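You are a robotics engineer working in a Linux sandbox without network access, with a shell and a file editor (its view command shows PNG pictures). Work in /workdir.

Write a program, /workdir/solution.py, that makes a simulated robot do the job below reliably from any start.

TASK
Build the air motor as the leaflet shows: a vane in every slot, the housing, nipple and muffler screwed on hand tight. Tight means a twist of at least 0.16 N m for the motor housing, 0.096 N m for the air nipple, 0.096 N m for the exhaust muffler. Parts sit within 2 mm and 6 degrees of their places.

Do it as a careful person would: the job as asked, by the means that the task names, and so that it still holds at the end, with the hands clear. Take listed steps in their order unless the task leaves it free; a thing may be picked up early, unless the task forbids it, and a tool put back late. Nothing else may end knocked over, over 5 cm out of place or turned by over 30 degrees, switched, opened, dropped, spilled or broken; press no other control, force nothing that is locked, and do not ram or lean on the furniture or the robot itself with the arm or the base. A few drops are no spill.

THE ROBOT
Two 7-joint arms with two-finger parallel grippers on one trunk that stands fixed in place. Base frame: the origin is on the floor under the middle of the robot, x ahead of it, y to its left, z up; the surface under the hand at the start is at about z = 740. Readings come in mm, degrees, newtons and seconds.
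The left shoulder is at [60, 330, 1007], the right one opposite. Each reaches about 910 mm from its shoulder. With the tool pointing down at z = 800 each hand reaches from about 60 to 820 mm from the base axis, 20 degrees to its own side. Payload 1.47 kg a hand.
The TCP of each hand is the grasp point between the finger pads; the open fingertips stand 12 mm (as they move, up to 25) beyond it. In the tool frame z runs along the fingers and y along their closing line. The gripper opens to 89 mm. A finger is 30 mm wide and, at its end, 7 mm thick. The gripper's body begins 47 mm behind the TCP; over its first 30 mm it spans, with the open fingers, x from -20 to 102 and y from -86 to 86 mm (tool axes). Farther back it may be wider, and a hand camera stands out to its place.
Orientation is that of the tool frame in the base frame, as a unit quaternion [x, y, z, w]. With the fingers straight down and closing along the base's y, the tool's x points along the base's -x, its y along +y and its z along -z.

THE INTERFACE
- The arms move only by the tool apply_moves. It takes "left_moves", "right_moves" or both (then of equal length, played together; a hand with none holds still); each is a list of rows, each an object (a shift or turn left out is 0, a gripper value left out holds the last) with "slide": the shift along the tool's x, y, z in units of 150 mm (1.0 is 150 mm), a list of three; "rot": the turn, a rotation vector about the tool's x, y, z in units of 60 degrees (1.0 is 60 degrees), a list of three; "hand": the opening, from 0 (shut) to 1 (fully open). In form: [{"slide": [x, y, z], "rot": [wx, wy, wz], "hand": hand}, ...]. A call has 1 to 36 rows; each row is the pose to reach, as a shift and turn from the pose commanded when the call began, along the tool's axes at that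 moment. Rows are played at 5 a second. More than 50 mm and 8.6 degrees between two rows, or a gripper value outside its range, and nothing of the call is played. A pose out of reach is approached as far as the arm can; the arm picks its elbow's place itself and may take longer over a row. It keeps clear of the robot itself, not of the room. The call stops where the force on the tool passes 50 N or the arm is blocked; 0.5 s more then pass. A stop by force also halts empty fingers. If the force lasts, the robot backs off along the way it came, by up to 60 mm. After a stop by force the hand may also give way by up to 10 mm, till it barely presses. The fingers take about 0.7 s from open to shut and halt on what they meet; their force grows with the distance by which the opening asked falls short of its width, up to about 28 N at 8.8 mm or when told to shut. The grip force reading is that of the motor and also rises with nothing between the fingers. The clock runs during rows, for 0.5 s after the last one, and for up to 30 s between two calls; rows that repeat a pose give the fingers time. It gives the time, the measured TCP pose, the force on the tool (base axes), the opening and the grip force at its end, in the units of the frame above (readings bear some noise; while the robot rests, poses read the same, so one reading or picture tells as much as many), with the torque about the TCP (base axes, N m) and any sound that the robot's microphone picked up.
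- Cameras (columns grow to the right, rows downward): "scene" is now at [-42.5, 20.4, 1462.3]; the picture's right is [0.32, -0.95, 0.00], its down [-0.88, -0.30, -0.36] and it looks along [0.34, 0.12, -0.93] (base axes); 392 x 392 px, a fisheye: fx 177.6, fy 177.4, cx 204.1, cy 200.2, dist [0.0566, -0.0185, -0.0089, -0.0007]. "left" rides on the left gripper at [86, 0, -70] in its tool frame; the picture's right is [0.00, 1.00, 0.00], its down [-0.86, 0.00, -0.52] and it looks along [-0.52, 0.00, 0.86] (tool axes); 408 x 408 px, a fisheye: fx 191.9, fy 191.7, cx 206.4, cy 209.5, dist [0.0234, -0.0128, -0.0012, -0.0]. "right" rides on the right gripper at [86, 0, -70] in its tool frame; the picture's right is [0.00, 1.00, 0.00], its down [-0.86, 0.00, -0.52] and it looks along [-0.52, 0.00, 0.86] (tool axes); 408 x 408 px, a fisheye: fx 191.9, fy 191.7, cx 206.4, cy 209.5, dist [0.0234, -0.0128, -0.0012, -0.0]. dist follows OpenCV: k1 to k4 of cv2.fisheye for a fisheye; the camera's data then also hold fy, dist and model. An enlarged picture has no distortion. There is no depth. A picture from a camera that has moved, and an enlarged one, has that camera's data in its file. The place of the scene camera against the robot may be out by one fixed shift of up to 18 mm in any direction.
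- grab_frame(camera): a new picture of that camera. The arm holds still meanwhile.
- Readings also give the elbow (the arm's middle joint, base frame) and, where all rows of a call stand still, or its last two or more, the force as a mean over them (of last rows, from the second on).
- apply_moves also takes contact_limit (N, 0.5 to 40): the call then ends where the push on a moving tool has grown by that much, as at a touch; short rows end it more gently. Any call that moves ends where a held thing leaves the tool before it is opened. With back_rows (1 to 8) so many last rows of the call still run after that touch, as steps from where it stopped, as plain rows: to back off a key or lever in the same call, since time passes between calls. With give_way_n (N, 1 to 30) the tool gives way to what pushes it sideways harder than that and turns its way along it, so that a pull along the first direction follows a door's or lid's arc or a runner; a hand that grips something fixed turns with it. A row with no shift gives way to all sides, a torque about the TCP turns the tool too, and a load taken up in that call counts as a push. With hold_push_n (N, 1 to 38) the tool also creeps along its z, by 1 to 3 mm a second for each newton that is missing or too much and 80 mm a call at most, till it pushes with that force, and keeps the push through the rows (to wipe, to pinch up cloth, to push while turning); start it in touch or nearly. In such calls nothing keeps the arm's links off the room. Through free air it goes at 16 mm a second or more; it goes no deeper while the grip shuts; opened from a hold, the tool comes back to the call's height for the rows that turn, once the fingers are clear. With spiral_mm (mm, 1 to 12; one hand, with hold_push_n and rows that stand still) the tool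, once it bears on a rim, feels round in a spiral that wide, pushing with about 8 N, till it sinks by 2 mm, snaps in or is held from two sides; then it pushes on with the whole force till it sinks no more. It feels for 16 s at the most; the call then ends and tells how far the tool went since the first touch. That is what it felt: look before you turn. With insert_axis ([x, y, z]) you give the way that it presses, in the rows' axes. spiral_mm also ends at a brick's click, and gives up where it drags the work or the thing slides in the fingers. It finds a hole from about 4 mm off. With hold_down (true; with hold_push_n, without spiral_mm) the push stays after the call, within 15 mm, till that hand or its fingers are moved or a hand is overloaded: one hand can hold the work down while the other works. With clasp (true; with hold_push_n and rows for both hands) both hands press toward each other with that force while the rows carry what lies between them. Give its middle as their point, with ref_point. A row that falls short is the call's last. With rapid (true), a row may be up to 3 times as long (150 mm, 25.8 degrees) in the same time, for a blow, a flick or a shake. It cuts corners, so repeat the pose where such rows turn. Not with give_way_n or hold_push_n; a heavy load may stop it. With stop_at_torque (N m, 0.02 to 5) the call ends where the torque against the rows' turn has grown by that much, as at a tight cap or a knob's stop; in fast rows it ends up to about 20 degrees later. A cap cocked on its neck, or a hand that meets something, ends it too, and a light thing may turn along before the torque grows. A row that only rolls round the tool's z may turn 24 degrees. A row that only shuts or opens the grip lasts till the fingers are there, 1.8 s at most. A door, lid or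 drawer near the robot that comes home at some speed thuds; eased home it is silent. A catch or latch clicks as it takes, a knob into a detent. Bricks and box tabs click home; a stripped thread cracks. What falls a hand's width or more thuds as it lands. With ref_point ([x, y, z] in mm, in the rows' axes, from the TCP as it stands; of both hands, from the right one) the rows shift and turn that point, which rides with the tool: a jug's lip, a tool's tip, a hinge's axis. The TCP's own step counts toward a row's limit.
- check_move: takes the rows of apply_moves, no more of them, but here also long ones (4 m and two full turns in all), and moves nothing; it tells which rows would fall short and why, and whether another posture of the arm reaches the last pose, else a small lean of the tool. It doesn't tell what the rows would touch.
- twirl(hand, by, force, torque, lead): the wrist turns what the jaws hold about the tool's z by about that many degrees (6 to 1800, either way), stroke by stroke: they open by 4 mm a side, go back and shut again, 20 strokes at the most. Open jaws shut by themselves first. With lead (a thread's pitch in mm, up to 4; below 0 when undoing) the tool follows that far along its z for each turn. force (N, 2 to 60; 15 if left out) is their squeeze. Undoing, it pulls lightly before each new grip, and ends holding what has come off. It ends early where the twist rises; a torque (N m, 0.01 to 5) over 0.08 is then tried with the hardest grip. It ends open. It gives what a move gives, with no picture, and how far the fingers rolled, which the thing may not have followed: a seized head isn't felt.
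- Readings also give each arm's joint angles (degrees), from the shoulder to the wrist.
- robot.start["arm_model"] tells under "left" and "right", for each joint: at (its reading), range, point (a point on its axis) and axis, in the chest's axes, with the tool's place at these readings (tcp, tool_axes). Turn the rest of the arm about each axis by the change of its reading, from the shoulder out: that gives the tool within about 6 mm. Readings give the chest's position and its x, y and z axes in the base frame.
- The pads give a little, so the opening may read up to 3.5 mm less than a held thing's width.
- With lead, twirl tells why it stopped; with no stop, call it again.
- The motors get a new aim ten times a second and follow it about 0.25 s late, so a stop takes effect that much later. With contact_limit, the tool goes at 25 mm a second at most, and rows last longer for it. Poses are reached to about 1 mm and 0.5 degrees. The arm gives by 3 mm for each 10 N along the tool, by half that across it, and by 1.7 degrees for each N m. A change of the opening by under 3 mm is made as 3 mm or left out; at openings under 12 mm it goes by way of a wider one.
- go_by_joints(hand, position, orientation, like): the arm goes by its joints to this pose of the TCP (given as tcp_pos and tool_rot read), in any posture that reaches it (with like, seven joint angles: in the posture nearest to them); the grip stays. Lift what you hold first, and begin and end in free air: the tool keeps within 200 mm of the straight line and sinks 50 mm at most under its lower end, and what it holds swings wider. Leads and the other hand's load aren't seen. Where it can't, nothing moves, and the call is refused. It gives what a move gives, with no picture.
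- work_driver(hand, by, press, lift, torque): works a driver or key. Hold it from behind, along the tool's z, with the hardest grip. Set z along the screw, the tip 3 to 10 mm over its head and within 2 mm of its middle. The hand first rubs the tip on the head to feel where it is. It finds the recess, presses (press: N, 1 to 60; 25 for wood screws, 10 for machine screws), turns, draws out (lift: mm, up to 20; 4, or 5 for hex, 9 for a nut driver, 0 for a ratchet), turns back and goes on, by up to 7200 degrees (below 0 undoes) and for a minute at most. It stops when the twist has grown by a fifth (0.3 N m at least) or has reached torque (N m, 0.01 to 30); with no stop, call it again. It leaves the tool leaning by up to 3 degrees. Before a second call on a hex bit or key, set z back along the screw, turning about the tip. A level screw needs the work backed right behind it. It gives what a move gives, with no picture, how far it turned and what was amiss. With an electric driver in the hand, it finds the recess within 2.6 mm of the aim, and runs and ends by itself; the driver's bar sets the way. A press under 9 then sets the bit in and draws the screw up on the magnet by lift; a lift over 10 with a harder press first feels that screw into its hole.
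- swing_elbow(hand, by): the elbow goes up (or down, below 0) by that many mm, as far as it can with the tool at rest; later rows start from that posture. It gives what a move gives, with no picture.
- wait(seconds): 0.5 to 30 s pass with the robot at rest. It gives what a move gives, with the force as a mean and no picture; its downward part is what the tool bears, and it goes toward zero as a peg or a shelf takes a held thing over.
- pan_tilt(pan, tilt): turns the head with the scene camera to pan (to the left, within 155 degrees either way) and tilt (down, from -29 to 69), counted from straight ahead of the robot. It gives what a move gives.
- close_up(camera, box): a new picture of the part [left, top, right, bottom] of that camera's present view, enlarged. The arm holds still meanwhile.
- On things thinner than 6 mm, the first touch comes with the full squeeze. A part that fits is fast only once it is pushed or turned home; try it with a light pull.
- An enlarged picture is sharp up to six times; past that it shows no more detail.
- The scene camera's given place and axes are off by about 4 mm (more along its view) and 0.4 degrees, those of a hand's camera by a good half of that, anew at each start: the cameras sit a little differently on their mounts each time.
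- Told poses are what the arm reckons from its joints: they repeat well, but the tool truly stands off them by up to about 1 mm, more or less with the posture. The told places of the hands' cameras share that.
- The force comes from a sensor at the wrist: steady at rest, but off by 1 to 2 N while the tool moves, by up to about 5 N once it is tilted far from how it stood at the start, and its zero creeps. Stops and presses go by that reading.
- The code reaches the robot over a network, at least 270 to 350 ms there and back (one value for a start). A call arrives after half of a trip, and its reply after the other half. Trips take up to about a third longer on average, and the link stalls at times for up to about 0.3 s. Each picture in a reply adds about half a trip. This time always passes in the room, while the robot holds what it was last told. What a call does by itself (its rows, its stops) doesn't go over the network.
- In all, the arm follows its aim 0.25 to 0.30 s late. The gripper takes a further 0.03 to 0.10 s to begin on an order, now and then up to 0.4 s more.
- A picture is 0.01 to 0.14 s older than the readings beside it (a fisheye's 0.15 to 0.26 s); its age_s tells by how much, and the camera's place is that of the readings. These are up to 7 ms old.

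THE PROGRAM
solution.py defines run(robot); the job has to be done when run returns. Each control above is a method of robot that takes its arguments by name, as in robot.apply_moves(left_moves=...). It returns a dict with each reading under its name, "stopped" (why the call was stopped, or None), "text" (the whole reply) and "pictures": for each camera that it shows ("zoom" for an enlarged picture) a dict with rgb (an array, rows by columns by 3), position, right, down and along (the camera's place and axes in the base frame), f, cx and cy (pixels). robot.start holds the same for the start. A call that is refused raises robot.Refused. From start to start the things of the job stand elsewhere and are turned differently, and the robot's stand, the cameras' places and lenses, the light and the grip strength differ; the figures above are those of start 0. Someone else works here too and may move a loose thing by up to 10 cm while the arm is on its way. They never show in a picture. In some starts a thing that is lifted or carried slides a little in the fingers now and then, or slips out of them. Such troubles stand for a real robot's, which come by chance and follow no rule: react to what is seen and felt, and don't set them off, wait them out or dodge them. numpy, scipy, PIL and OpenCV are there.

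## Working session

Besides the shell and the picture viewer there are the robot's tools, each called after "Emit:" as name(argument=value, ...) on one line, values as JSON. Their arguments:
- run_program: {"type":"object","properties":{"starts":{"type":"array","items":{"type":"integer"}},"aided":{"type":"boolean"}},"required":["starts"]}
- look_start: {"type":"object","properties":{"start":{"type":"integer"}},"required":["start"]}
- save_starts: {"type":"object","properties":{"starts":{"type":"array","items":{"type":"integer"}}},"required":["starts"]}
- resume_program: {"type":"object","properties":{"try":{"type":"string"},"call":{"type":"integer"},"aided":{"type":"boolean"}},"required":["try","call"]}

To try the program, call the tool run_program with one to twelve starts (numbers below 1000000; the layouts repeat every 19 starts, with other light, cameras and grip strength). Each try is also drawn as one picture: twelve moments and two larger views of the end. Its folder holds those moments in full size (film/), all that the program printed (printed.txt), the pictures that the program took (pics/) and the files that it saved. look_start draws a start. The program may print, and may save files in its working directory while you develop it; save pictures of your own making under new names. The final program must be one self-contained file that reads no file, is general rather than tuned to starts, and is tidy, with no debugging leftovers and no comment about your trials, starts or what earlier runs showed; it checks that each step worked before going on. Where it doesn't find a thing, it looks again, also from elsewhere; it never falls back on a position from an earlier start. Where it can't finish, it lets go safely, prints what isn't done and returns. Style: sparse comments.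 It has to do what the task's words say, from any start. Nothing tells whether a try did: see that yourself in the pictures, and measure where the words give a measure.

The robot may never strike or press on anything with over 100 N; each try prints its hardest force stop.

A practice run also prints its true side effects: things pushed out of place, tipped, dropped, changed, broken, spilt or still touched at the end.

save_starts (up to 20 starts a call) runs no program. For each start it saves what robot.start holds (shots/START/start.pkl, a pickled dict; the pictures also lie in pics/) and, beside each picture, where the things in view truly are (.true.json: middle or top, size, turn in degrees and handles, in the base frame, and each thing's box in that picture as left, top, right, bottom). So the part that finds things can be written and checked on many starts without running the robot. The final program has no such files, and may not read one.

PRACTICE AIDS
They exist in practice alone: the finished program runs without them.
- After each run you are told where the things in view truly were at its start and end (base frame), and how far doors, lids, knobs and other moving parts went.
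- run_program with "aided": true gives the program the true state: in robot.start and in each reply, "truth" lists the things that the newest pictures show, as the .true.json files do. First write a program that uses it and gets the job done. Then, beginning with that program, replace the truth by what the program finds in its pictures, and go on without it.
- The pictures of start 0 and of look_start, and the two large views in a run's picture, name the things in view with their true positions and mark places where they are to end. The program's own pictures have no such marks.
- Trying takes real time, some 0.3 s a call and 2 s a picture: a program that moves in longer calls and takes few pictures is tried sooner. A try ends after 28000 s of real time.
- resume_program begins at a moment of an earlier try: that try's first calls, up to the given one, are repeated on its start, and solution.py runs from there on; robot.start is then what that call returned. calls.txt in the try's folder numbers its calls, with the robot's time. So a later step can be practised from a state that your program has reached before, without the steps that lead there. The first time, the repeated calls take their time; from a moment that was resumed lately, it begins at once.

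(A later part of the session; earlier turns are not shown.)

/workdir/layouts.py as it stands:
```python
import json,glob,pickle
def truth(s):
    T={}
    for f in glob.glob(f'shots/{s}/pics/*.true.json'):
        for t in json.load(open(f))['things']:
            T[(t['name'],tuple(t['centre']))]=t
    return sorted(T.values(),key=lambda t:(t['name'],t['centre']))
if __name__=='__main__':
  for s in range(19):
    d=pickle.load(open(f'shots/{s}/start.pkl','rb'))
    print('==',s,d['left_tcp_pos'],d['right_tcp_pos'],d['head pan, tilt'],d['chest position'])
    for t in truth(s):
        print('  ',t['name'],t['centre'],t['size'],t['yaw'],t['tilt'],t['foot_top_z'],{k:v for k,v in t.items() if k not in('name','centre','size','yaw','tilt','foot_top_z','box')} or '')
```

```bash
cd /workdir && cat src/f_plan.py src/g_hands.py
```

```text
# ---------------------------------------------------------------- choosing a hand and a grasp

Grasp = namedtuple('Grasp', 'tool width opening cost')
Plan = namedtuple('Plan', 'arm start grasp goal')

# Upright parts: the height of the fingertips on the part, its width there, and the opening to come down with.
HOLDS = {BEARING: (3.5, 26, 36), LINER: (16, 57.7, 70), ROTOR: (54, 9.9, 24), VANE: (27.5, 3, 14),
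         PLATE: (7.5, 34, 46), HOUSING: (41, 64.7, 78), NIPPLE: (23, 12, 24), MUFFLER: (24, 14.5, 26)}
# Round parts that have fallen on their side: where along them to grip, and their width there.
SIDE_HOLDS = {BEARING: (7, 26), LINER: (22, 57.7), ROTOR: (28, 40), PLATE: (6.5, 57.6), HOUSING: (42, 64.7)}
FITTINGS = (NIPPLE, MUFFLER)
LEANS = {0: 0, 15: 8, -15: 8, 30: 20, -30: 20}
STEEP_LEANS = {30: 0, 37: 0, 45: 2, 53: 5, 60: 8}
CORNER = 11.5


def pinch(point, width, spin, pitch=0.0, along=0.0):
    """Tool pose that has a point between the pads, 5 mm behind their tips and at the given tool x."""
    return pose(point) @ aim(spin, pitch) @ shift(x=-along, z=5 - tip(width))


def is_lying(shape, T):
    return tilt(T) > (20 if shape is VANE else 50)


def twins(shape, T):
    """The poses that a part could just as well be said to have."""
    if shape in (VANE, LINER, BEARING):
        over = T @ shift(z=shape.height) @ turn(X * 180)
        return [T, over] if is_lying(shape, T) and is_lying(shape, over) else [min(T, over, key=tilt)]
    return [T]


def upright_grasps(shape, T):
    level, width, opening = HOLDS[shape]
    for spin, (pitch, cost) in product(range(0, 360, 180 if shape is VANE else 15), LEANS.items()):
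        sides = {-9: 0, 9: 12} if shape is VANE else {9 * np.sign(pitch) * (shape in (BEARING, PLATE)): 0}
        for (along, extra), higher in product(sides.items(), (0, 1.5) if shape is BEARING and tilt(T) > 5 else (0,)):
            yield Grasp(pinch(Z * (level + higher + 5), width, spin, pitch, along), width, opening, cost + extra + 30 * higher)


def side_grasps(shape, T):
    """Leaning grasps by which a round part that is on its side can be stood up."""
    level, width = SIDE_HOLDS[shape]
    for (lean, cost), k in product(STEEP_LEANS.items(), (-1, 1)):
        tool = pinch(Z * level, width, heading(T[2, :3]) + 90 + 90 * k, k * lean, k * (CORNER if level < 10 else 0))
        yield Grasp(tool @ shift(z=4 * (level > 10)), width, width + 13, cost)


def fitting_grasps(shape, T):
    """Grasps of a lying fitting by its round top, leaning so that it can be stood up, by its hexagon and by its ends."""
    up, top = heading(T[2, :3]), 11.3 if shape is NIPPLE else 14.5
    tools = []
    for (lean, cost), k in product(STEEP_LEANS.items(), (-1, 1)):
        level = 18.5 + 3.5 / math.cos(math.radians(lean)) + (21 - top) * math.tan(math.radians(lean))
        tools.append((pinch(Z * level, top, up + 90 + 90 * k, k * lean, -CORNER * k), top, cost))
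    tools += [(pinch(Z * z, 19, up + 90 + 90 * k, k * 90), 19, abs(z - 15) / 3 - 5) for z, k in product((15, 23, 7, 29, 0), (-1, 1))]
    for spin, along, (pitch, cost) in product((90, 270), (0, -9, 9), LEANS.items()):
        over = pinch(middle_of(shape, T), shape.height, heading(T[:3, 2]) + spin, pitch, along)
        tools.append((inv(T) @ over, shape.height, 20 + cost + abs(along)))
    floor = apply(T, Z * 14.5)[2] - 8.55
    for tool, width, cost in tools:
        hand = hand_points(round(width))
        lowest = apply(T @ tool, hand[hand[:, 2] > 0])[:, 2].min()
        yield Grasp(inv(T) @ shift(z=floor + 1.5 - lowest) @ T @ tool, width, max(26, width + 10 * (width > 30)), cost)


def underside(T):
    """A frame under the middle of a lying vane with x along it and z up, and the vane's width as it lies."""
    k = int(abs(T[2, 1]) > abs(T[2, 0]))
    up = np.eye(3)[k] * np.sign(T[2, k])
    return pose(Z * VANE.height / 2 - up * (5, 1.5)[k], np.c_[Z, np.cross(up, Z), up]), (3, 10)[k]


def vane_grasps(T):
    """Grasps of a lying vane across it or by its ends; one that lies on its edge can be stood up as well."""
    under, width = underside(T)
    for (lean, cost), k in product(STEEP_LEANS.items(), (-1, 1) if width < 5 else ()):
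        yield Grasp(under @ pinch((12, 0, 6), width, 90 + 90 * k, k * lean, k * CORNER), width, 14, cost)
    for spin, along in product(range(0, 360, 90), (0, -4, 4, -10, 10)):
        across = VANE.height if spin % 180 else width
        if across < 20 or abs(along) < 5:
            yield Grasp(under @ pinch(Z * 6, across, spin, 0, along), across, across + 10, across + abs(along))


def passing_grasp(T):
    """The grasp of a flat vane that leaves its top end free for the other hand."""
    under, width = underside(T)
    return Grasp(under @ pinch(Z * 6, width, 0, 0, -13), width, width + 10, 0)


def grasps_of(shape, T):
    if not is_lying(shape, T):
        return upright_grasps(shape, T)
    return vane_grasps(T) if shape is VANE else fitting_grasps(shape, T) if shape in FITTINGS else side_grasps(shape, T)


class Planner:
    """Rates tool poses for the things as they stand now."""

    def __init__(self, cell, *skip):
        self.cell, self.others, self.memory = cell, cell.others(*skip), {}

    def remember(self, rate, tool, detail):
        key = rate.__name__, (np.round(tool * [20, 20, 20, 2]) + 0.0).tobytes(), detail
        if key not in self.memory:
            self.memory[key] = rate(tool, detail)
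        return self.memory[key]

    def tightness(self, tool, opening):
        if angle(tool[:3, 2], -Z) > 65:
            return math.inf
        gaps, floor = self.cell.clearance([shift(z=z) @ tool for z in (0, 7, 25, 55, 85)], opening, self.others)
        return 40 / gaps[1:].min() if min(gaps.min(), floor[0]) > 0.7 else math.inf

    def reaches(self, tool, arm):
        return all(arm.chain.slack(shift(z=z) @ tool) > 6 for z in (0, 55))

    def best(self, options, arms=None):
        """The cheapest of the options (cost, [(tool, opening), ...], result) that some arm can work through."""
        rated = []
        for cost, stops, result in options:
            for tool, opening in stops:
                cost += self.remember(self.tightness, tool, opening) if cost < math.inf else 0
            if cost < math.inf:
                cost += abs(wrap(yaw_of(stops[0][0]) - yaw_of(stops[-1][0]))) / 90
                rated += [(cost + sum(arm.stretch(tool) for tool, _ in stops) / 80, arm, stops, result)
                          for arm in arms or self.cell.arms if arms or not self.cell.carried(arm)]
        for _, arm, stops, result in sorted(rated, key=lambda item: item[0]):
            if all(self.remember(self.reaches, tool, arm) for tool, _ in stops):
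                return arm, result
        return None, None

    def carry(self, shape, T, goals):
        """A plan to take a shape from a pose to one of the goals (pose, cost), or None."""
        raised = shift(z=1.5 * (shape is VANE and is_lying(shape, T)))
        arm, choice = self.best(
            (grasp.cost + cost, [(raised @ start @ grasp.tool, grasp.opening), (raised @ goal @ grasp.tool, grasp.width + 8)],
             (start, grasp, goal)) for start in twins(shape, T) for grasp in grasps_of(shape, start) for goal, cost in goals)
        return arm and Plan(arm, *choice)


# ---------------------------------------------------------------- picking and placing

# Heights on the base: of the first look, of the rims that are met, of letting go (as planned and at most) and of the seat.
Way = namedtuple('Way', 'hover rims drops deep seat x swerve', defaults=(0, 0))
MEETING = (430, 0, 960)
PROBES = [(0, 0), (0, 0), (0.7, 0), (-0.7, 0), (0, 0.7), (0, -0.7), (1.4, 0), (-1.4, 0), (2.1, 0), (-2.1, 0)]


class Handling(Survey):
    def seize(self, part, arm, grasp):
        """Closes a hand on a part, after a last look at it from just above."""
        shape, before = part.shape, part.frame
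        tool, flat = before @ grasp.tool, shape is VANE and is_lying(shape, before)
        top = apply(before, [(0, 0, 0), (0, 0, shape.height)])[:, 2].max() + shape.radius * math.sin(math.radians(tilt(before)))
        hand = hand_points(round(grasp.opening))
        rise = max(40, top + 18 - apply(tool, hand[hand[:, 2] > 0])[:, 2].min())
        self.travel(arm, shift(z=rise) @ tool, grasp.opening)
        self.expect(arm, part, 12, (3, 3, 0.3, 1, 1, 1) if part.carrier and shape is VANE else None)
        k = 0 if tilt(before) < 10 else 2
        spin = wrap(heading(part.frame[:3, k]) - heading(before[:3, k])) * bool(k or shape.period)
        if norm(part.middle - middle_of(shape, before)) > 7 or abs(spin) > 12:
            raise Trouble(f'the {shape.name} has moved')
        tool = pose(part.middle) @ turn(Z * spin) @ pose(-middle_of(shape, before)) @ tool
        self.descend(arm, shift(z=2 * flat) @ tool, rise - 15)
        if flat:
            arm.nudge([inv(arm.tool) @ shift(z=-z) @ arm.tool for z in np.arange(0.5, 7, 0.5)], contact_limit=4)
            note('touch', arm, tool)
        width = arm.grip(0)
        note('grip', arm, tool, width)
        if not max(0.4, grasp.width - 5) < width < grasp.width + 2:
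            raise Trouble(f'the fingers missed the {shape.name}')
        self.take(arm, part)

    def descend(self, arm, tool, height):
        """Comes straight down to a tool pose, feeling for anything in the way."""
        near, close = shift(z=height) @ tool, shift(z=5) @ tool
        arm.move(near, rest=1)
        arm.settle(near, 0.5)
        arm.play(arm.route(near, close, 5) + arm.route(close, tool, 1.7) + [tool], contact_limit=4)
        note('down', arm, tool)
        if spot(arm.tool)[2] - spot(tool)[2] > 3:
            raise Trouble('the fingers came down on something')
        arm.settle(tool, 0.4, 2, contact_limit=4)

    def take(self, arm, part):
        """Notes that the fingers hold a part; they have pushed it to their middle and squared it up."""
        local = inv(arm.tool) @ part.frame
        middle, axis = middle_of(part.shape, local), local[:3, 2]
        square = turn(np.degrees(np.cross(axis, unit(axis * ([1, 0, 1] if abs(axis[1]) < 0.7 else Y)))))
        part.put(arm.tool @ pose(middle * [1, 0, 1]) @ square @ pose(-middle) @ local, arm)

    def pick(self, part, plan):
        note('plan', part.shape.name, plan.arm.side, show(plan.start @ plan.grasp.tool), show(plan.goal @ plan.grasp.tool))
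        part.put(plan.start, part.carrier)
        self.seize(part, plan.arm, plan.grasp)
        plan.arm.lift(20, 5)

    def check_held(self, arm, part):
        if not self.see_held(arm, part):
            part.lost = True
            raise Trouble(f'the {part.shape.name} is not in the fingers as it was')

    def lower(self, arm, part, path, heights):
        """Lowers the held part along path(z), slowly at the given heights; gives the height reached."""
        floor = spot(path(0))[2]
        z, rows = spot(part.frame)[2] - floor, []
        while z > heights[-1]:
            z = max(heights[-1], z - np.clip(min(z - h for h in heights if z > h - 3) / 2, 1, 5))
            rows.append(path(z) @ inv(part.local))
        arm.play(rows + rows[-1:], contact_limit=5)
        note('lower', arm, rows[-1], spot(part.frame)[2] - floor)
        return spot(part.frame)[2] - floor

    def release(self, arm, part, T, carrier=None):
        arm.grip(max(arm.opening + 10, 13))
        part.put(T, carrier)
        arm.lift(45, 8, rest=2)

    def see_base(self, arm, base):
        self.see_manifold(arm)
        if base.shape is ROTOR:
            base.local = shift(z=ROTOR_SEAT) @ turn(Z * heading(base.local[:3, 0]))
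            self.expect(arm, base, 2, (1, 1, 0.05, 0.1, 0.1, 8), [turn(Z * a) for a in range(-24, 25, 6)])

    def align(self, arm, part, base, place, within):
        """Brings the held part to a place on the base, going by what the camera sees of both."""
        for _ in range(3):
            self.see_base(arm, base)
            goal = base.frame @ place @ inv(part.local)
            error = norm(spot(inv(base.frame @ place) @ part.frame)[:2])
            note('align', arm, goal, error)
            if error > within or not arm.is_at(goal):
                arm.settle(goal, 0.25)
            if error < max(within, 1.0):
                return

    def insert(self, arm, part, way, base, place):
        """Lowers the held part into its place and lets go; where it meets a rim, tries a little to the side."""
        drop, entry = place[2, 3], way.rims[0] + 5

        def at(z, probe=(0, 0)):
            aside = apply(turn(Z * yaw_of(place @ inv(part.local))), (*probe, 0))
            return pose(aside + Z * (z - drop) + X * way.swerve * np.clip((z - 37) / 5, 0, 1)) @ place

        self.travel(arm, base.frame @ at(way.hover) @ inv(part.local))
        self.check_held(arm, part)
        self.align(arm, part, base, at(way.hover), 2)
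        for k, probe in enumerate(PROBES):
            arm.go(arm.route(arm.tool, base.frame @ at(entry + 6 * (k == 1)) @ inv(part.local), 8))
            arm.nudge([np.eye(4)])
            if k == 1 or part.shape is not VANE:
                self.check_held(arm, part)
            self.align(arm, part, base, at(entry, probe), 0.25)
            path, heights = lambda z: base.frame @ at(z, probe), (*way.rims, drop - 2)
            height = self.lower(arm, part, path, heights)
            for _ in way.rims if part.shape is not VANE else ():
                before = height
                if height > way.deep:
                    arm.wiggle()
                    height = self.lower(arm, part, path, heights)
                if height > before - 2:
                    break
            if height < way.deep + 0.6 * min(k, 2) or arm.opening < 0.4:
                return self.release(arm, part, base.frame @ at(way.seat), base)
        self.put_away(arm, part)
        raise Trouble(f'the {part.shape.name} does not go in')

    def free_places(self, part, upright):
        """Poses in which a part could rest on a clear patch of the bench, the handiest first."""
        shape, T = part.shape, part.frame
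        if upright:
            rest = shift(z=self.bench) @ turn(Z * heading(T[:3, 0]))
        else:
            lowest = apply(T, np.vstack(shape.edges)[:, :3])[:, 2].min()
            rest = pose(-part.middle * [1, 1, 0] + Z * (self.bench - lowest)) @ T
        places = self.centre * [1, 1, 0] + grid(np.arange(-190, -60, 30), np.arange(-240, 241, 30), [0])
        rooms = self.room(places[:, None] + disc(shape.radius + 20, 10) + Z * (self.bench + 5), self.others(part))
        costs = norm(places - self.centre * [1, 1, 0] + X * 140, axis=1) / 20 - rooms.min(1)
        for k in np.argsort(costs)[:12:3]:
            if rooms[k].min() > 5:
                yield from (pose(places[k]) @ S @ rest for S in spins(360, 30))

    def set_down(self, arm, part, T):
        self.travel(arm, shift(z=35) @ T @ inv(part.local))
        seen = self.see_held(arm, part)
        if not seen and arm.opening < 0.4:
            raise Trouble(f'the {part.shape.name} is not in the fingers')
        if self.lower(arm, part, lambda z: shift(z=z) @ T, (0, -4) if seen else (20, 10, 0, -8)) > (5 if seen else 25):
            raise Trouble(f'something is in the way of the {part.shape.name}')
        self.release(arm, part, T)

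    def in_hand(self, part, goals):
        """The best of the goals (pose, cost) to which the hand that holds a part can bring it, or None."""
        arm = part.carrier
        options = ((cost, [(shift(z=3) @ T @ inv(part.local), arm.opening + 8)], k) for k, (T, cost) in enumerate(goals))
        return Planner(self, part).best(options, [arm])[1]

    def put_away(self, arm, part):
        """Sets a held part down on the bench, to be looked for afresh."""
        for upright in (part.shape is not VANE, False):
            goals = [(T, k / 6) for k, T in enumerate(self.free_places(part, upright))]
            k = self.in_hand(part, goals)
            if k is not None:
                self.set_down(arm, part, goals[k][0])
                part.lost = True
                return
        raise Trouble(f'there is no room to put the {part.shape.name} down')

    def meeting(self, giver, held, taker, grasp):
        """Where a vane can pass from hand to hand: the giver's pose and the taker's grasp of it, or None."""
        for yaw, pitch, flip in product((0, 25, -25, 50, -50), (45, 60, 30), spins(360, 180)):
            tool = pose(MEETING) @ aim(yaw - 90 * giver.sign, pitch)
            other = tool @ inv(held.tool) @ flip @ grasp.tool
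            if giver.chain.slack(tool) > 10 and all(taker.chain.slack(other @ shift(z=z)) > 10 for z in (0, -60)):
                return tool, flip @ grasp.tool
        return None

    def hand_over(self, vane, planner, goals):
        """One hand picks a flat vane up and offers its end to the other; False where that cannot be done."""
        offers = [(start, passing_grasp(start)) for start in twins(VANE, vane.frame)]
        for giver, taker in sorted((self.arms, self.arms[::-1]), key=lambda pair: pair[0].stretch(pose(vane.middle) @ aim())):
            _, offer = planner.best(((0, [(shift(z=1.5) @ start @ held.tool, held.opening)], (start, held))
                                     for start, held in offers), [giver])
            _, grasp = planner.best(((grasp.cost + cost, [(goal @ grasp.tool, grasp.width + 8)], grasp)
                                     for grasp in upright_grasps(VANE, np.eye(4)) for goal, cost in goals), [taker])
            meeting = offer and grasp and self.meeting(giver, offer[1], taker, grasp)
            if meeting:
                self.pick(vane, Plan(giver, *offer, vane.frame))
                self.travel(giver, meeting[0])
                self.check_held(giver, vane)
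                self.take_over(vane, taker, meeting[1])
                return True
        return False

    def take_over(self, vane, arm, hold):
        giver, views = vane.carrier, []
        self.transit(arm, vane.frame @ shift(z=60) @ hold, 18)
        for y in (-30, 30):
            arm.move(vane.frame @ shift(0, y, 45) @ hold, step=25, rest=2)
            views.append(arm.look(vane.middle, 32))
        others = [giver.fingers()]
        starts = search(views, VANE, [vane.frame], grid(*[np.arange(-5, 5.1)] * 3), others, 0.5)
        T, score = best_fit([fit(views, VANE, T, (2, 2, 2, 1, 1, 1), others, 1.2) for T in starts] + [(None, 0)])
        note('inspect', views, vane, T, score, others)
        if score < sure(VANE):
            vane.lost = True
            raise Trouble('the vane is not seen in the other hand')
        vane.put(T, giver)
        near, tool = T @ shift(z=22) @ hold, T @ hold
        arm.move(near, step=20, rest=1)
        arm.settle(near, 0.5)
        arm.play(arm.route(near, tool, 3) + [tool], contact_limit=4)
        arm.settle(tool, 0.4, 2, contact_limit=4)
        width = arm.grip(0)
        note('grip', arm, tool, width)
        if 1 < width < 5:
            self.take(arm, vane)
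            giver.grip(24)
        else:
            arm.grip(18)
            arm.move(T @ shift(z=60) @ hold, step=10)
            raise Trouble('the fingers missed the vane')
        giver.go(giver.route(giver.tool, giver.tool @ shift(z=-60), 10))

    def relay(self, part, planner, goals):
        """Brings a part to where it can be taken better; False where no hand can."""
        shape = part.shape
        places = list(self.free_places(part, shape not in (VANE, *FITTINGS)))
        for T in places if shape is not VANE else ():
            plan = planner.carry(shape, part.frame, [(T, 0)])
            if plan and planner.carry(shape, T, goals):
                break
        else:
            plan = planner.carry(shape, part.frame, [(T, k / 6) for k, T in enumerate(places) if norm(spot(T) - part.middle) > 50])
        if plan:
            self.pick(part, plan)
            self.set_down(plan.arm, part, plan.goal)
            if is_lying(shape, plan.start) and shape not in FITTINGS:
                part.lost = True
                self.find_again(part)
        return bool(plan)

    def fetch(self, part, goals):
        """Takes a part so that the hand can bring it to one of the goals, by way of the bench if need be."""
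        for _ in range(4):
            planner = Planner(self, part)
            plan = planner.carry(part.shape, part.frame, goals)
            if plan:
                return self.pick(part, plan)
            if part.shape is VANE and is_lying(VANE, part.frame) and self.hand_over(part, planner, goals):
                return None
            if not self.relay(part, planner, goals):
                break
        part.lost = True
        raise Trouble(f'no hand can bring the {part.shape.name} to its place')
```

```bash
cd /workdir && cat src/h_job.py; cat devrun.py dev.py full.py
```

```text
# ---------------------------------------------------------------- the job

LOWER_BEARING = Way(82, (34,), (31.4,), 32.1, 26)
LINER_WAY = Way(82, (PIN_TOP,), (34,), 38, 34)
ROTOR_WAY = Way(82, (62.4, 34), (ROTOR_SEAT,), 29.5, ROTOR_SEAT, swerve=-1.5)
VANE_WAY = Way(70, (43.2,), (17.1, 22.1, 25.6, 30.6), 36, 7.6, 14.3)
PLATE_WAY = Way(125, (106, PIN_TOP), (70,), 72.5, 70)
UPPER_BEARING = Way(125, (106, 84.2), (82.2,), 82.4, 76)
HOUSING_WAY = Way(125, (76, 45, 34), (27.3,), 29.8, 27.3)
NIPPLE_WAY = Way(50, (DECK,), (17.7,), 19.9, 17.7, PORT_X)
MUFFLER_WAY = Way(50, (DECK,), (17.7,), 19.9, 17.7, -PORT_X)

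# The opening with which the fingertips bear on a part's top.
PRESSING = {BEARING: 16, LINER: 47, ROTOR: 0, VANE: 0, PLATE: 24}

# The part's place and final height, the fingertips' height, the width gripped, the longest stroke and the twist to reach.
Thread = namedtuple('Thread', 'x seat level width opening strokes twist')
THREADS = {HOUSING: Thread(0, 22.6, 64, 64.7, 75, (92, 70, 50, 30), 0.26),
           NIPPLE: Thread(PORT_X, 13.8, 26, 17, 25, (54, 48), 0.16),
           MUFFLER: Thread(-PORT_X, 13.8, 26, 17, 25, (54, 48), 0.16)}
SPARE_TURN = 10
TRIES = 8


class Job(Handling):
    def __init__(self, robot):
        super().__init__(robot)
        self.mounted = []

    def places(self, part, way):
        """The base that takes a part, and the poses (with their costs) in which it may be let go there."""
        if part.shape is VANE:
            rotor = self.the(ROTOR)
            free = [S for S in spins(360, 60) if all(angle(S[:3, 0], spot(vane.local) * [1, 1, 0]) > 30
                                                     for vane in self.carried(rotor))]
            return rotor, [(S @ shift(way.x, 0, z) @ F, (z - way.drops[0]) / 2)
                           for S, z, F in product(free, way.drops, spins(360, 180))]
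        keyed = part.shape.period == 360
        return self.the(MANIFOLD), [(shift(way.x, 0, way.drops[0]) @ S, 0) for S in spins(0 if keyed else 360, 15)]

    def nearest_arm(self, part):
        return min(self.arms, key=lambda arm: norm(spot(arm.tool) - part.middle))

    def height_of(self, part):
        """The height at which a mounted part is seen on its base; infinite where it isn't seen."""
        arm, shape = self.nearest_arm(part), part.shape
        self.see_base(arm, part.carrier)
        seat, play = part.local, 1.5 if shape is VANE else 0.3
        turns = spins(60, 7.5) if shape.period == 60 else [np.eye(4)]
        guesses = [shift(z=z) @ S for z in ((0, 2, 7, 13, 20) if shape is VANE else (0, 2, 4.5, 7)) for S in turns]
        view = self.see(arm, part, 1, (play, play, 2, 1.5, 1.5, 5), guesses)
        seen = view and (shape is not VANE or view.share('umber', apply(part.frame, grid(range(-3, 4), [0], [35.6]))) > 0.5)
        height, spin = part.local[2, 3], heading(part.local[:3, 0])
        part.local = pose(spot(seat)) @ turn(Z * spin) if shape.period == 60 else seat
        note('SEAT', shape.name, height if seen else None, seat[2, 3])
        return height if seen else math.inf

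    def press(self, part):
        """Pushes a part down on its seat with the fingertips."""
        gap, planner, near = PRESSING[part.shape], Planner(self, part), self.nearest_arm(part)
        tools = [pinch(Z * (part.shape.height + 5), gap, spin) for spin in range(0, 360, 15)]
        options = [(abs(wrap(yaw_of(part.frame @ T) - yaw_of(near.tool))) / 30, [(shift(z=2) @ part.frame @ T, gap)], T) for T in tools]
        arm, tool = planner.best(options, [near])
        if not arm:
            arm, tool = planner.best(options)
        if arm:
            self.travel(arm, shift(z=45) @ part.frame @ tool, gap)
            self.see_base(arm, part.carrier)
            tool = part.frame @ tool
            arm.settle(shift(z=35) @ tool, 0.5)
            arm.play([shift(z=z) @ tool for z in (30, 25, 20, 16, 12, 9, *np.arange(7, -5, -1.0))],
                     contact_limit=4 if part.shape is VANE else 10)
            note('down', arm, tool)
            arm.lift(45, 8, rest=2)

    def mount(self, part, way):
        base, places = self.places(part, way)
        if part.carrier is not base:
            goals = [(base.frame @ place, cost) for place, cost in places]
            if part.carrier not in self.arms:
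                self.fetch(part, goals)
            k = self.in_hand(part, goals)
            if k is None:
                self.put_away(part.carrier, part)
                raise Trouble(f'the hand cannot bring the {part.shape.name} to its place')
            arm, place = part.carrier, places[k][0]
            try:
                self.insert(arm, part, way, base, place)
            except Trouble:
                if part.carrier is arm and arm.opening < 0.4 and norm(spot(inv(base.frame @ place) @ part.frame)[:2]) < 3:
                    part.put(base.frame @ shift(z=way.seat - place[2, 3]) @ place, base)
                raise
        highest = way.seat + {VANE: 4, BEARING: 1.5}.get(part.shape, 2.5)
        height = self.height_of(part)
        if highest < height < math.inf and part.shape in PRESSING:
            self.press(part)
            height = self.height_of(part)
        if height > highest:
            part.lost = True
            raise Trouble(f'the {part.shape.name} is not on its seat')
        self.mounted.append(part)

    def mount_vane(self):
        """Goes on with the vane at hand, else takes one that has fallen or the next in the rack."""
        waiting = [vane for vane in self.all(VANE) if vane not in self.mounted]
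        vane = min(waiting, key=lambda vane: (vane.carrier not in (*self.arms, self.the(ROTOR)), vane.put_off // 2,
                                              vane.carrier is not None, -vane.middle[1]))
        try:
            self.mount(vane, VANE_WAY)
        except Trouble:
            vane.put_off += vane.carrier is None
            raise

    def stroke_plan(self, planner, manifold, thread):
        """The hand, first tool pose on the manifold and length of the strokes that screw a part down."""
        def tool(spin):
            return pinch((thread.x, 0, thread.level + 5), thread.width, spin)

        for stroke in thread.strokes:
            steps = np.linspace(0, stroke + SPARE_TURN, 2 + stroke // 15)
            arm, spin = planner.best((0, [(manifold @ tool(spin - step), thread.opening) for step in steps], spin)
                                     for spin in range(0, 360, 6))
            if arm:
                return arm, tool(spin), stroke
        return None

    def screw(self, part):
        manifold, thread = self.the(MANIFOLD), THREADS[part.shape]
        plan = self.stroke_plan(Planner(self, part), manifold.frame, thread)
        if not plan:
            raise Trouble(f'no hand can turn the {part.shape.name}')
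        arm, first, stroke = plan
        note('strokes', arm.side, yaw_of(manifold.frame @ first), stroke)
        self.travel(arm, manifold.frame @ shift(z=50) @ first, thread.opening)
        self.see_manifold(arm)
        first = manifold.frame @ first
        self.descend(arm, first, 40)
        for _ in range(1600 // stroke):
            zero = arm.read('ft_torque')[2]
            if not thread.width - 4 < arm.grip(thread.width - 4.6) < thread.width + 4:
                raise Trouble(f'the fingers missed the {part.shape.name}')
            rolls = [*np.linspace(6, stroke, 2 + stroke // 22), stroke]
            free = arm.nudge([turn(Z * a) for a in rolls], stop_at_torque=0.08)
            note('stroke', arm.opening, arm.read('ft_torque')[2] - zero, arm.read('ft_force'), free)
            tight = not free and self.tighten(arm, yaw_of(first) - stroke - SPARE_TURN, zero + thread.twist)
            arm.grip(thread.opening)
            if tight:
                break
            if free:
                arm.nudge([turn(Z * -a) for a in rolls])
            arm.settle(first, 0.7)
        else:
            raise Trouble(f'the {part.shape.name} does not get tight')
        arm.lift(50, 8, rest=2)
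        part.local = shift(z=thread.seat - part.local[2, 3]) @ part.local
        if self.height_of(part) > thread.seat + 2:
            raise Trouble(f'the {part.shape.name} is not screwed home')

    def tighten(self, arm, last_yaw, twist):
        """Turns on in small steps with the hardest grip; True once the twist is there."""
        arm.grip(0)
        while wrap(yaw_of(arm.tool) - last_yaw) > 1.5:
            arm.nudge([turn(Z * 2.5)] * 3)
            note('tighten', arm.opening, arm.read('ft_torque')[2], twist)
            if arm.read('ft_torque')[2] > twist:
                return True
        return False

    def place_manifold(self):
        """Slides the manifold a little where the hands could not turn the parts that are screwed on."""
        manifold = self.the(MANIFOLD)
        start, planner = manifold.frame, Planner(self, *self.things)

        def workable(T):
            return all(any(all(planner.reaches(T @ pinch((x, 0, 31), 17, spin + a), arm) for a in (-32, 0, 32))
                           for arm in self.arms) for x, spin in ((PORT_X, 180), (-PORT_X, 0)))

        if workable(start):
            return
        loose = self.others(*(thing for thing in self.things if thing.rests_on(manifold)))
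        outline = grid(np.linspace(-82, 82, 21), np.linspace(-33, 33, 9), [5])
        for step in sorted(disc(130, 7), key=lambda step: (norm(spot(start) + step - self.centre) > 45, norm(step * [1, 4, 0]))):
            goal = pose(step) @ start
            way = np.array([apply(pose(step * t) @ start, outline) for t in (0.5, 1)])
            if self.room(way, loose).min() < 4 or not workable(shift(5) @ goal):
                continue
            grasps = [Grasp(pinch((x, 0, 13), 66, spin, pitch), 66, 80, cost + abs(x) / 30)
                      for x, spin, (pitch, cost) in product((-60, -30, 60), (0, 180), LEANS.items())]
            arm, grasp = Planner(self).best((grasp.cost, [(start @ grasp.tool, 80)], grasp) for grasp in grasps)
            if arm:
                self.seize(manifold, arm, grasp)
                goal = pose((spot(goal) - spot(manifold.frame)) * [1, 1, 0]) @ arm.tool
                arm.play(arm.route(arm.tool, goal, 4) + [goal], contact_limit=15)
                self.release(arm, manifold, manifold.frame)
                return self.see_manifold(arm)
        raise Trouble('the manifold is out of reach')

    def recover(self):
        """Finds out what each hand still holds, and puts down what has shifted in it beyond telling."""
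        for arm in self.arms:
            for part in self.carried(arm):
                if arm.grip(0) < 0.4 or part.shape is MANIFOLD:
                    part.put(part.frame)
                    part.lost = True
                elif part.lost:
                    self.put_away(arm, part)
            if not self.carried(arm) and arm.opening < 80:
                arm.grip(max(arm.opening + 8, 13))

    def persist(self, step, *arguments):
        """Does a step, clearing up and trying again where it goes wrong."""
        for tries in range(TRIES):
            try:
                if tries:
                    self.recover()
                if step != self.survey:
                    for thing in self.things:
                        if thing.lost:
                            self.find_again(thing)
                    self.place_manifold()
                return step(*arguments)
            except Trouble as trouble:
                note('TROUBLE', trouble)
                if tries == TRIES - 1 or isinstance(trouble, Impasse):
                    raise

    def steps(self):
        yield 'finding the parts', self.survey
        bearings = self.all(BEARING)
        yield 'first bearing', self.mount, bearings[0], LOWER_BEARING
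        yield 'liner', self.mount, self.the(LINER), LINER_WAY
        yield 'rotor', self.mount, self.the(ROTOR), ROTOR_WAY
        for k in range(6):
            yield f'vane {k + 1}', self.mount_vane
        yield 'end plate', self.mount, self.the(PLATE), PLATE_WAY
        yield 'second bearing', self.mount, bearings[1], UPPER_BEARING
        for shape, way in ((HOUSING, HOUSING_WAY), (NIPPLE, NIPPLE_WAY), (MUFFLER, MUFFLER_WAY)):
            yield f'putting on the {shape.name}', self.mount, self.the(shape), way
            yield f'screwing down the {shape.name}', self.screw, self.the(shape)

    def clear_hands(self):
        with suppress(Trouble):
            self.recover()
        for arm in self.arms:
            with suppress(Trouble):
                for part in self.carried(arm):
                    self.put_away(arm, part)
            with suppress(Trouble):
                self.transit(arm, arm.home)

    def build(self):
        for k, (name, *step) in enumerate(self.steps()):
            if k < DEV.get('done', 0): continue  # dev
            note('STEP', k, name)
            try:
                self.persist(*step)
            except Trouble as trouble:
                print(f'Not done: {name} and all after it ({trouble}).')
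                break
        else:
            print('The air motor is built.')
        self.clear_hands()
"""logging, state saving and resuming for practice runs (exec'd into the program's namespace)"""
import time,traceback
class Counting:
    def __init__(s,robot,n=0): s._r,s.n=robot,n; s.truth=None; s.start=robot.start; s.Refused=robot.Refused
    def __getattr__(s,k):
        f=getattr(s._r,k)
        def g(**a):
            s.n+=1
            if DEV['cell'].link.reading['t']>DEV.get('cap',1e9): raise RuntimeError('time cap')
            cut=DEV.pop('inject',None) if k=='apply_moves' else None
            if cut:
                key=[x for x in a if x.endswith('_moves')][0]; rows=a[key][:cut+3]; w=DEV['cell'].link.reading[key[:-5]+'opening']
                for row in rows[cut:]: row['hand']=min(1,(w+12)/89)
                f(**{key:rows}); s.n+=1; r=dict(f(**{key:[{'hand':0}]*4})); r['stopped']='INJECTED drop'; log('INJECT',cut); return r
            r=f(**a); s.truth=r.get('truth',s.truth)
            extra=[l for l in r.get('text','').split('\n') if any(w in l.lower() for w in('sound','heard','thud','crack','click'))]
            if extra: log('SOUND',extra)
            if r.get('stopped') and 'changed by as much' not in r['stopped'] and 'the torque' not in r['stopped']: log('STOP',r['stopped'][:200])
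            return r
        return g
DEV={}
LOG=open('log.txt','w')
def log(*a): print(f"[{DEV['robot'].n} {DEV['cell'].link.reading['t']:.0f}s]",*a,flush=True,file=LOG)
def note(kind,*a):
    if kind in('see','held','confirm'):
        view,thing,T,score,others=a; n=DEV['robot'].n
        d=spot(T)-spot(thing.frame); r=turn_of(T@inv(thing.frame))
        if kind=='held': R=thing.carrier.tool[:3,:3]; d=(middle_of(thing.shape,T)-thing.middle)@R; r=r@R
        if kind=='see' and thing.carrier: d=spot(inv(thing.carrier.frame)@T)
        log(kind,thing.shape.name,f'{score:.2f}',show(T),'d',d,'r',r.round(1))
        Image.fromarray(draw(view,[(thing.shape,T)],2,others,f'{n} {kind} {thing.shape.name} {score:.2f}')).save(f'o{n:03d}.jpg',quality=88)
        DEV.setdefault('views',[]).append((n,kind,thing.shape.name,dump(view),thing.frame,T,[(s.name,S) for s,S in others],[(x.tool,x.opening) for x in DEV['cell'].arms]))
    elif kind=='inspect':
        views,thing,T,score,others=a; n=DEV['robot'].n
        log(kind,thing.shape.name,f'{score:.2f}',show(T),'seed',spot(thing.frame))
        Image.fromarray(np.hstack([draw(v,[(thing.shape,T)],1,others,f'{n} {kind} {score:.2f}') for v in views])).save(f'o{n:03d}.jpg',quality=88)
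        DEV.setdefault('views',[]).append((n,kind,thing.shape.name,[dump(v) for v in views],thing.frame,T,[(shape_names().get(id(s)),S) for s,S in others],truth()))
    elif kind=='overview':
        view,thing=a; n=DEV['robot'].n; Image.fromarray(view.rgb).save(f'o{n:03d}.jpg',quality=88)
        DEV.setdefault('views',[]).append((n,kind,thing.shape.name,dump(view),thing.frame,None,[(shape_names().get(id(s)),S) for s,S in DEV['cell'].others(thing)],truth()))
    elif kind in('down','grip','align','lower','touch'):
        arm,goal=a[:2]; st=DEV['cell'].link.reading.get('stopped')
        log(kind,'off',spot(arm.tool)-spot(goal),turn_of(arm.tool@inv(goal)).round(1),'F',arm.read('ft_force'),*[np.round(x,2) for x in a[2:]],st or '')
    elif kind=='STEP': DEV['done']=a[0]; log('=====',*a); save_state(DEV['cell'])
    elif kind=='TROUBLE': log('TROUBLE',*a); DEV['troubles']=DEV.get('troubles',0)+1
    else: log(kind,*[np.round(x,2) if isinstance(x,(float,np.ndarray)) else x for x in a])
def truth(): return DEV['robot'].truth
def shape_names(): return {id(v):k for k,v in globals().items() if isinstance(v,Shape)}
def save_state(cell,tag=''):
    N=shape_names(); n=DEV['robot'].n; objs=cell.things+cell.arms
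    st=dict(n=n,done=DEV.get('done',0),bench=cell.bench,centre=cell.centre,start=DEV['start'],things=[(N[id(t.shape)],t.local,objs.index(t.carrier) if t.carrier else None,{k:v for k,v in vars(t).items() if k not in('shape','local','carrier')}) for t in cell.things],mounts=[a.mount for a in cell.arms],mounted=[cell.things.index(t) for t in cell.mounted])
    pickle.dump(st,open(f'state{n}.pkl','wb')); log('STATE',tag)
def begin(robot,cls,resume=None):
    st=pickle.load(open('/workdir/runs/'+resume,'rb')) if resume else None
    R=Counting(robot,st['n'] if st else 0); now=robot.start
    if st: R.start=st['start']
    DEV.update(robot=R,start={k:v for k,v in R.start.items() if k!='truth'}); cell=DEV['cell']=cls(R)
    if st:
        cell.link.reading=now; cell.bench=st['bench']; cell.centre=st.get('centre'); DEV['done']=st.get('done',0)
        cell.things=[Thing(globals()[n],L) for n,L,_,_ in st['things']]; objs=cell.things+cell.arms
        for t,(_,_,c,extra) in zip(cell.things,st['things']): t.carrier=objs[c] if c is not None else None; vars(t).update(extra)
        cell.mounted=[cell.things[k] for k in st['mounted']]
        for a,m in zip(cell.arms,st['mounts']): a.mount=m; a.calibrated=True
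    return cell
def finish(): pickle.dump(DEV.get('views',[]),open('views.pkl','wb'))

def inject(plan):
    """plan: {shape name: [fraction of the first long carry, ...]}: opens the hand there, to practise the recovery"""
    go=Arm.go
    def patched(arm,poses,opening=None):
        held=DEV['cell'].carried(arm)
        if held and len(poses)>8 and norm((spot(poses[-1])-spot(arm.tool))[:2])>40 and plan.get(held[0].shape.name):
            f=plan[held[0].shape.name].pop(0)
            if f is not None: DEV['inject']=max(1,min(32,int(f*len(poses))))
        go(arm,poses,opening)
    Arm.go=patched
"""development helpers: load src pieces into a namespace, draw fits"""
import glob,pickle,sys,os
def source():
    return ''.join(open(f).read() for f in sorted(glob.glob('/workdir/src/[a-z]_*.py')))
def load(ns):
    for f in sorted(glob.glob('/workdir/src/[a-z]_*.py')): exec(compile(open(f).read(),f,'exec'),ns)
    exec(compile(open('/workdir/devtools.py').read(),'devtools','exec'),ns)
def load_run(ns):
    load(ns); exec(compile(open('/workdir/devrun.py').read(),'devrun','exec'),ns)
import sys; sys.path.insert(0,'/workdir')
import dev; dev.load_run(globals())
def run(robot):
    c=begin(robot,Job,None)
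    DEV['cap']=1700
    try: c.build()
    except Exception: traceback.print_exc(file=LOG); print('CRASH')
    print('steps',DEV.get('done'),'troubles',DEV.get('troubles',0))
    finish()
```

```bash
cd /workdir && cat solution.py; ls runs | tail -22; cat t8.py; cat devtools.py | head -60
```

```text
import sys,os; sys.path.insert(0,'/workdir')
import dev; dev.load_run(globals())
from layouts import truth as saved
def tru(name): return [t for t in truth() or [] if t['name']==name]
V={1:(0,-13,0,6,7),2:(0,0,0,6,0),3:(0,0,0,15,7),4:(45,0,0,6,7),5:(45,0,0,6,0),6:(30,0,0,6,7),7:(0,0,90,6,32),8:(0,0,0,0,7),9:(45,0,0,0,7),10:(0,-13,0,12,4),11:(60,0,0,6,7),12:(15,0,0,6,7)}
def flat(T):
    under,_=underside(T); U=T@under
    return pose([*spot(U)[:2],740])@turn(Z*heading(U[:3,0]))
def vanes(c,order):
    arm=c.arms[0]; x,y=620,-20
    for a in c.arms: a.withdraw()
    c.centre=np.array([x,y,740.]); c.things=[Thing(MANIFOLD,shift(x,y,740)@turn(Z*90))]
    c.find_furniture(arm); vane=c.all(VANE)[0]
    goal=shift(500,70,744)@turn(Z*0)
    c.fetch(vane,[(goal,0)])
    c.travel(arm,shift(z=4)@goal@turn(X*20)@inv(vane.local)); c.release(arm,vane,goal); vane.lost=True
    for k in order:
      try:
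        pitch,along,spin,press,ask=V[k]; log('=========',k,V[k])
        if vane.lost: c.find_again(vane)
        U=flat(vane.frame)
        if abs(wrap(heading(U[:3,0])-spin-90))>95 : U=U@turn(Z*180)
        w=35.6 if spin else 10
        def tool(U): return U@pinch((0,0,5.5),w,spin,pitch,11.5 if pitch else along) if not pitch else U@pinch((0,0,5.5),w,spin,pitch,11.5)
        t=tool(U)
        c.travel(arm,shift(z=40)@t,w+10); before=U; c.expect(arm,vane,12)
        U=flat(vane.frame); U=min((U,U@turn(Z*180)),key=lambda S:angle(S[:3,0],before[:3,0])); t=tool(U)
        arm.move(shift(z=8)@t,step=8,rest=1); arm.settle(shift(z=8)@t,.5)
        arm.play([shift(z=z)@t for z in np.arange(7,-5,-1.)],contact_limit=4); log('touch',spot(arm.tool)-spot(t),turn_of(arm.tool@inv(t)),arm.read('ft_force'),arm.opening)
        if press: arm.play([shift(z=-0.3*press)@arm.tool]*2); log('press',spot(arm.tool)-spot(t),arm.read('ft_force'))
        if ask: arm.grip(w+3); log('near',arm.opening,arm.read('grasp_force'))
        arm.grip(ask); log('grip',arm.opening,arm.read('grasp_force'),spot(arm.tool)-spot(t),arm.read('ft_force'),c.link.reading['stopped'])
        got=arm.opening>w-2
        arm.move(shift(z=15)@arm.tool,step=4,rest=2); log('lift',arm.opening,arm.read('grasp_force'),c.link.reading['stopped'])
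        v=arm.look(vane.middle+Z*15,30); Image.fromarray(v.rgb).save(f'g{k}.jpg'); log([(t['centre'],t['tilt']) for t in tru('rotor vane') if t['centre'][1]<120])
        if got:
            arm.nudge([turn(Z*8),turn(Z*16),turn(Z*8),np.eye(4)]); arm.grip(0); log('full',arm.opening,c.link.reading['stopped'])
        arm.move(shift(z=2)@t,step=4,rest=1); arm.grip(w+10); arm.lift(40,10,rest=2)
        if not c.see(arm,vane,15): vane.lost=True
      except Trouble as t:
        log('TROUBLE',t)
def run(robot):
    c=begin(robot,Job,None); DEV['cap']=420; s=int(os.getcwd().split('start')[-1])
    try: vanes(c,{17:(1,2,3,8),36:(4,9,5,6),55:(7,10,12,11),74:(8,6,1,4)}[s])
    except Exception: traceback.print_exc(file=LOG); print('CRASH')
    finish()
022_start27
022_start28
022_start29
022_start30
022_start31
022_start32
022_start33
022_start34
023_start27
024_start8
025_start8
026_start35
026_start36
026_start37
026_start38
027_start16
027_start17
027_start18
028_start17
028_start36
028_start55
028_start74
from fake import *
import sys,time
def pitch_of(T): return np.degrees(np.arcsin(-T[2,0]))
class Dry(Job):
    o=''
    def seize(s,part,arm,grasp): s.o+=f' SLIDE {arm.side[0]}'; raise StopIteration
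    def pick(s,part,plan):
        a,b=plan.start@plan.grasp.tool,plan.goal@plan.grasp.tool; s.last=plan
        s.o+=f' {part.shape.name[:3]} {plan.arm.side[0]}{yaw_of(a):.0f}>{yaw_of(b):.0f}/{pitch_of(b):.0f}'+('*' if plan.grasp.cost>=12 else '')
    def set_down(s,arm,part,T): part.put(T); s.o+=' =>'
if __name__=='__main__':
  for s in map(int,sys.argv[1:]):
    c=cell_of(s,Dry); M=c.the(MANIFOLD); t=time.time()
    try: c.place_manifold()
    except StopIteration:
        import traceback; L=sys.exc_info()[2].tb_next.tb_frame.f_locals; c.o+=str(L['step']); M.put(L['goal'])
    vanes=c.all(VANE)
    for name,f,*a in list(c.steps())[1:]:
        if not a: a=[vanes.pop(),VANE_WAY]
        part,*way=a
        if way:
            base,places=c.places(part,way[0])
            try:
                c.fetch(part,[(base.frame@p,k) for p,k in places]); P=inv(base.frame)@c.last.goal
            except Trouble as e: c.o+=f' {part.shape.name[:3]} NONE'; P=places[0][0]
            P=P.copy(); P[2,3]=way[0].seat; part.put(base.frame@P,base)
        else:
            p=c.stroke_plan(Planner(c,part),M.frame,THREADS[part.shape]); c.o+=f' [{p[0].side[0]}{p[2]}]' if p else ' [NONE]'
            part.local[2,3]=THREADS[part.shape].seat
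    print(f'{s}:',c.o,f'{time.time()-t:.0f}s',flush=True)
import pickle
from PIL import Image
np.set_printoptions(precision=2,suppress=True,linewidth=200)
def show(T): return f'[{T[0,3]:.2f} {T[1,3]:.2f} {T[2,3]:.2f}] h{heading(T[:3,0]):.1f} z({np.degrees(T[0,2]):.1f},{np.degrees(T[1,2]):.1f})'
def draw(view,items,k=2,others=(),text=None):
    im=cv2.resize(view.rgb,None,fx=k,fy=k,interpolation=cv2.INTER_CUBIC)
    for i,(shape,T) in enumerate(items):
        rows=view.edges(shape,T,[o for j,o in enumerate(items) if j!=i]+list(others))
        if not len(rows): continue
        P,uv,n=view.trace(rows,T); off,ok=view.nearest_edges(uv,n,2)
        for p,o,e in zip(uv,ok,off):
            cv2.circle(im,tuple(((p+.5)*k*16-8).astype(int).tolist()),14,(0,255,0) if o and abs(e)<1 else (255,0,255),-1,cv2.LINE_AA,4)
    if text: cv2.putText(im,text,(4,12*k),0,.4*k,(255,255,0),1,cv2.LINE_AA)
    return im
def dump(view): return (dict(rgb=view.rgb,f=view.f,cx=view.centre[0],cy=view.centre[1]),view.camera,[f.astype(np.float32) for f in view.fingers])
def tune(build,p,groups,free,reaches=(3,2,1,.6,.4)):
    """groups: list of [views,T,spread,others]; fits params and the poses jointly"""
    from scipy.optimize import least_squares
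    p=dict(p)
    for reach in reaches:
        M=[]; s=build(p)
        for gi,g in enumerate(groups):
            for v in g[0]:
                eye=apply(inv(g[1]),spot(v.camera)); allr=s.outline(eye); vis=v.edges(s,g[1],g[3])
                keep={r.tobytes() for r in vis}; idx=np.array([i for i,r in enumerate(allr) if r.tobytes() in keep],int)
                if len(idx)<5: continue
                P,uv,n=v.trace(allr[idx],g[1]); w=max(2,reach*v.scale(spot(g[1]))); off,ok=v.nearest_edges(uv,n,w)
                base=allr[idx][ok][:,:3]; dP=[]
                for k in free:
                    for h in(1e-4,-1e-4):
                        o=build({**p,k:p[k]+h}).outline(eye)
                        if len(o)==len(allr): break
                    dP.append((o[idx][ok][:,:3]-base)/h)
                M.append((gi,v,base,np.array(dP).reshape(len(free),-1,3),(uv+n*off[:,None])[ok],n[ok],w/3))
        def poses(x): return [pose(spot(g[1])+d[:3],(turn(d[3:])@g[1])[:3,:3]) for g,d in zip(groups,x[len(free):].reshape(-1,6))]
        def res(x):
            T=poses(x); o=[]
            for gi,v,base,dP,e,n,w in M:
                r=((v.project(apply(T[gi],base+np.tensordot(x[:len(free)],dP,1)))-e)*n).sum(1)
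                o.append(np.sign(r)*w*np.sqrt(np.log1p((r/w)**2)))
            return np.concatenate(o+[x[:len(free)]/3]+[3*d/np.array(g[2]) for g,d in zip(groups,x[len(free):].reshape(-1,6))])
        x=least_squares(res,np.zeros(len(free)+6*len(groups)),max_nfev=10).x
        for k,d in zip(free,x): p[k]+=d
        for g,T in zip(groups,poses(x)): g[1]=T
    print({k:round(float(v),2) for k,v in p.items()})
    return p
def note(*a,**k): pass
```

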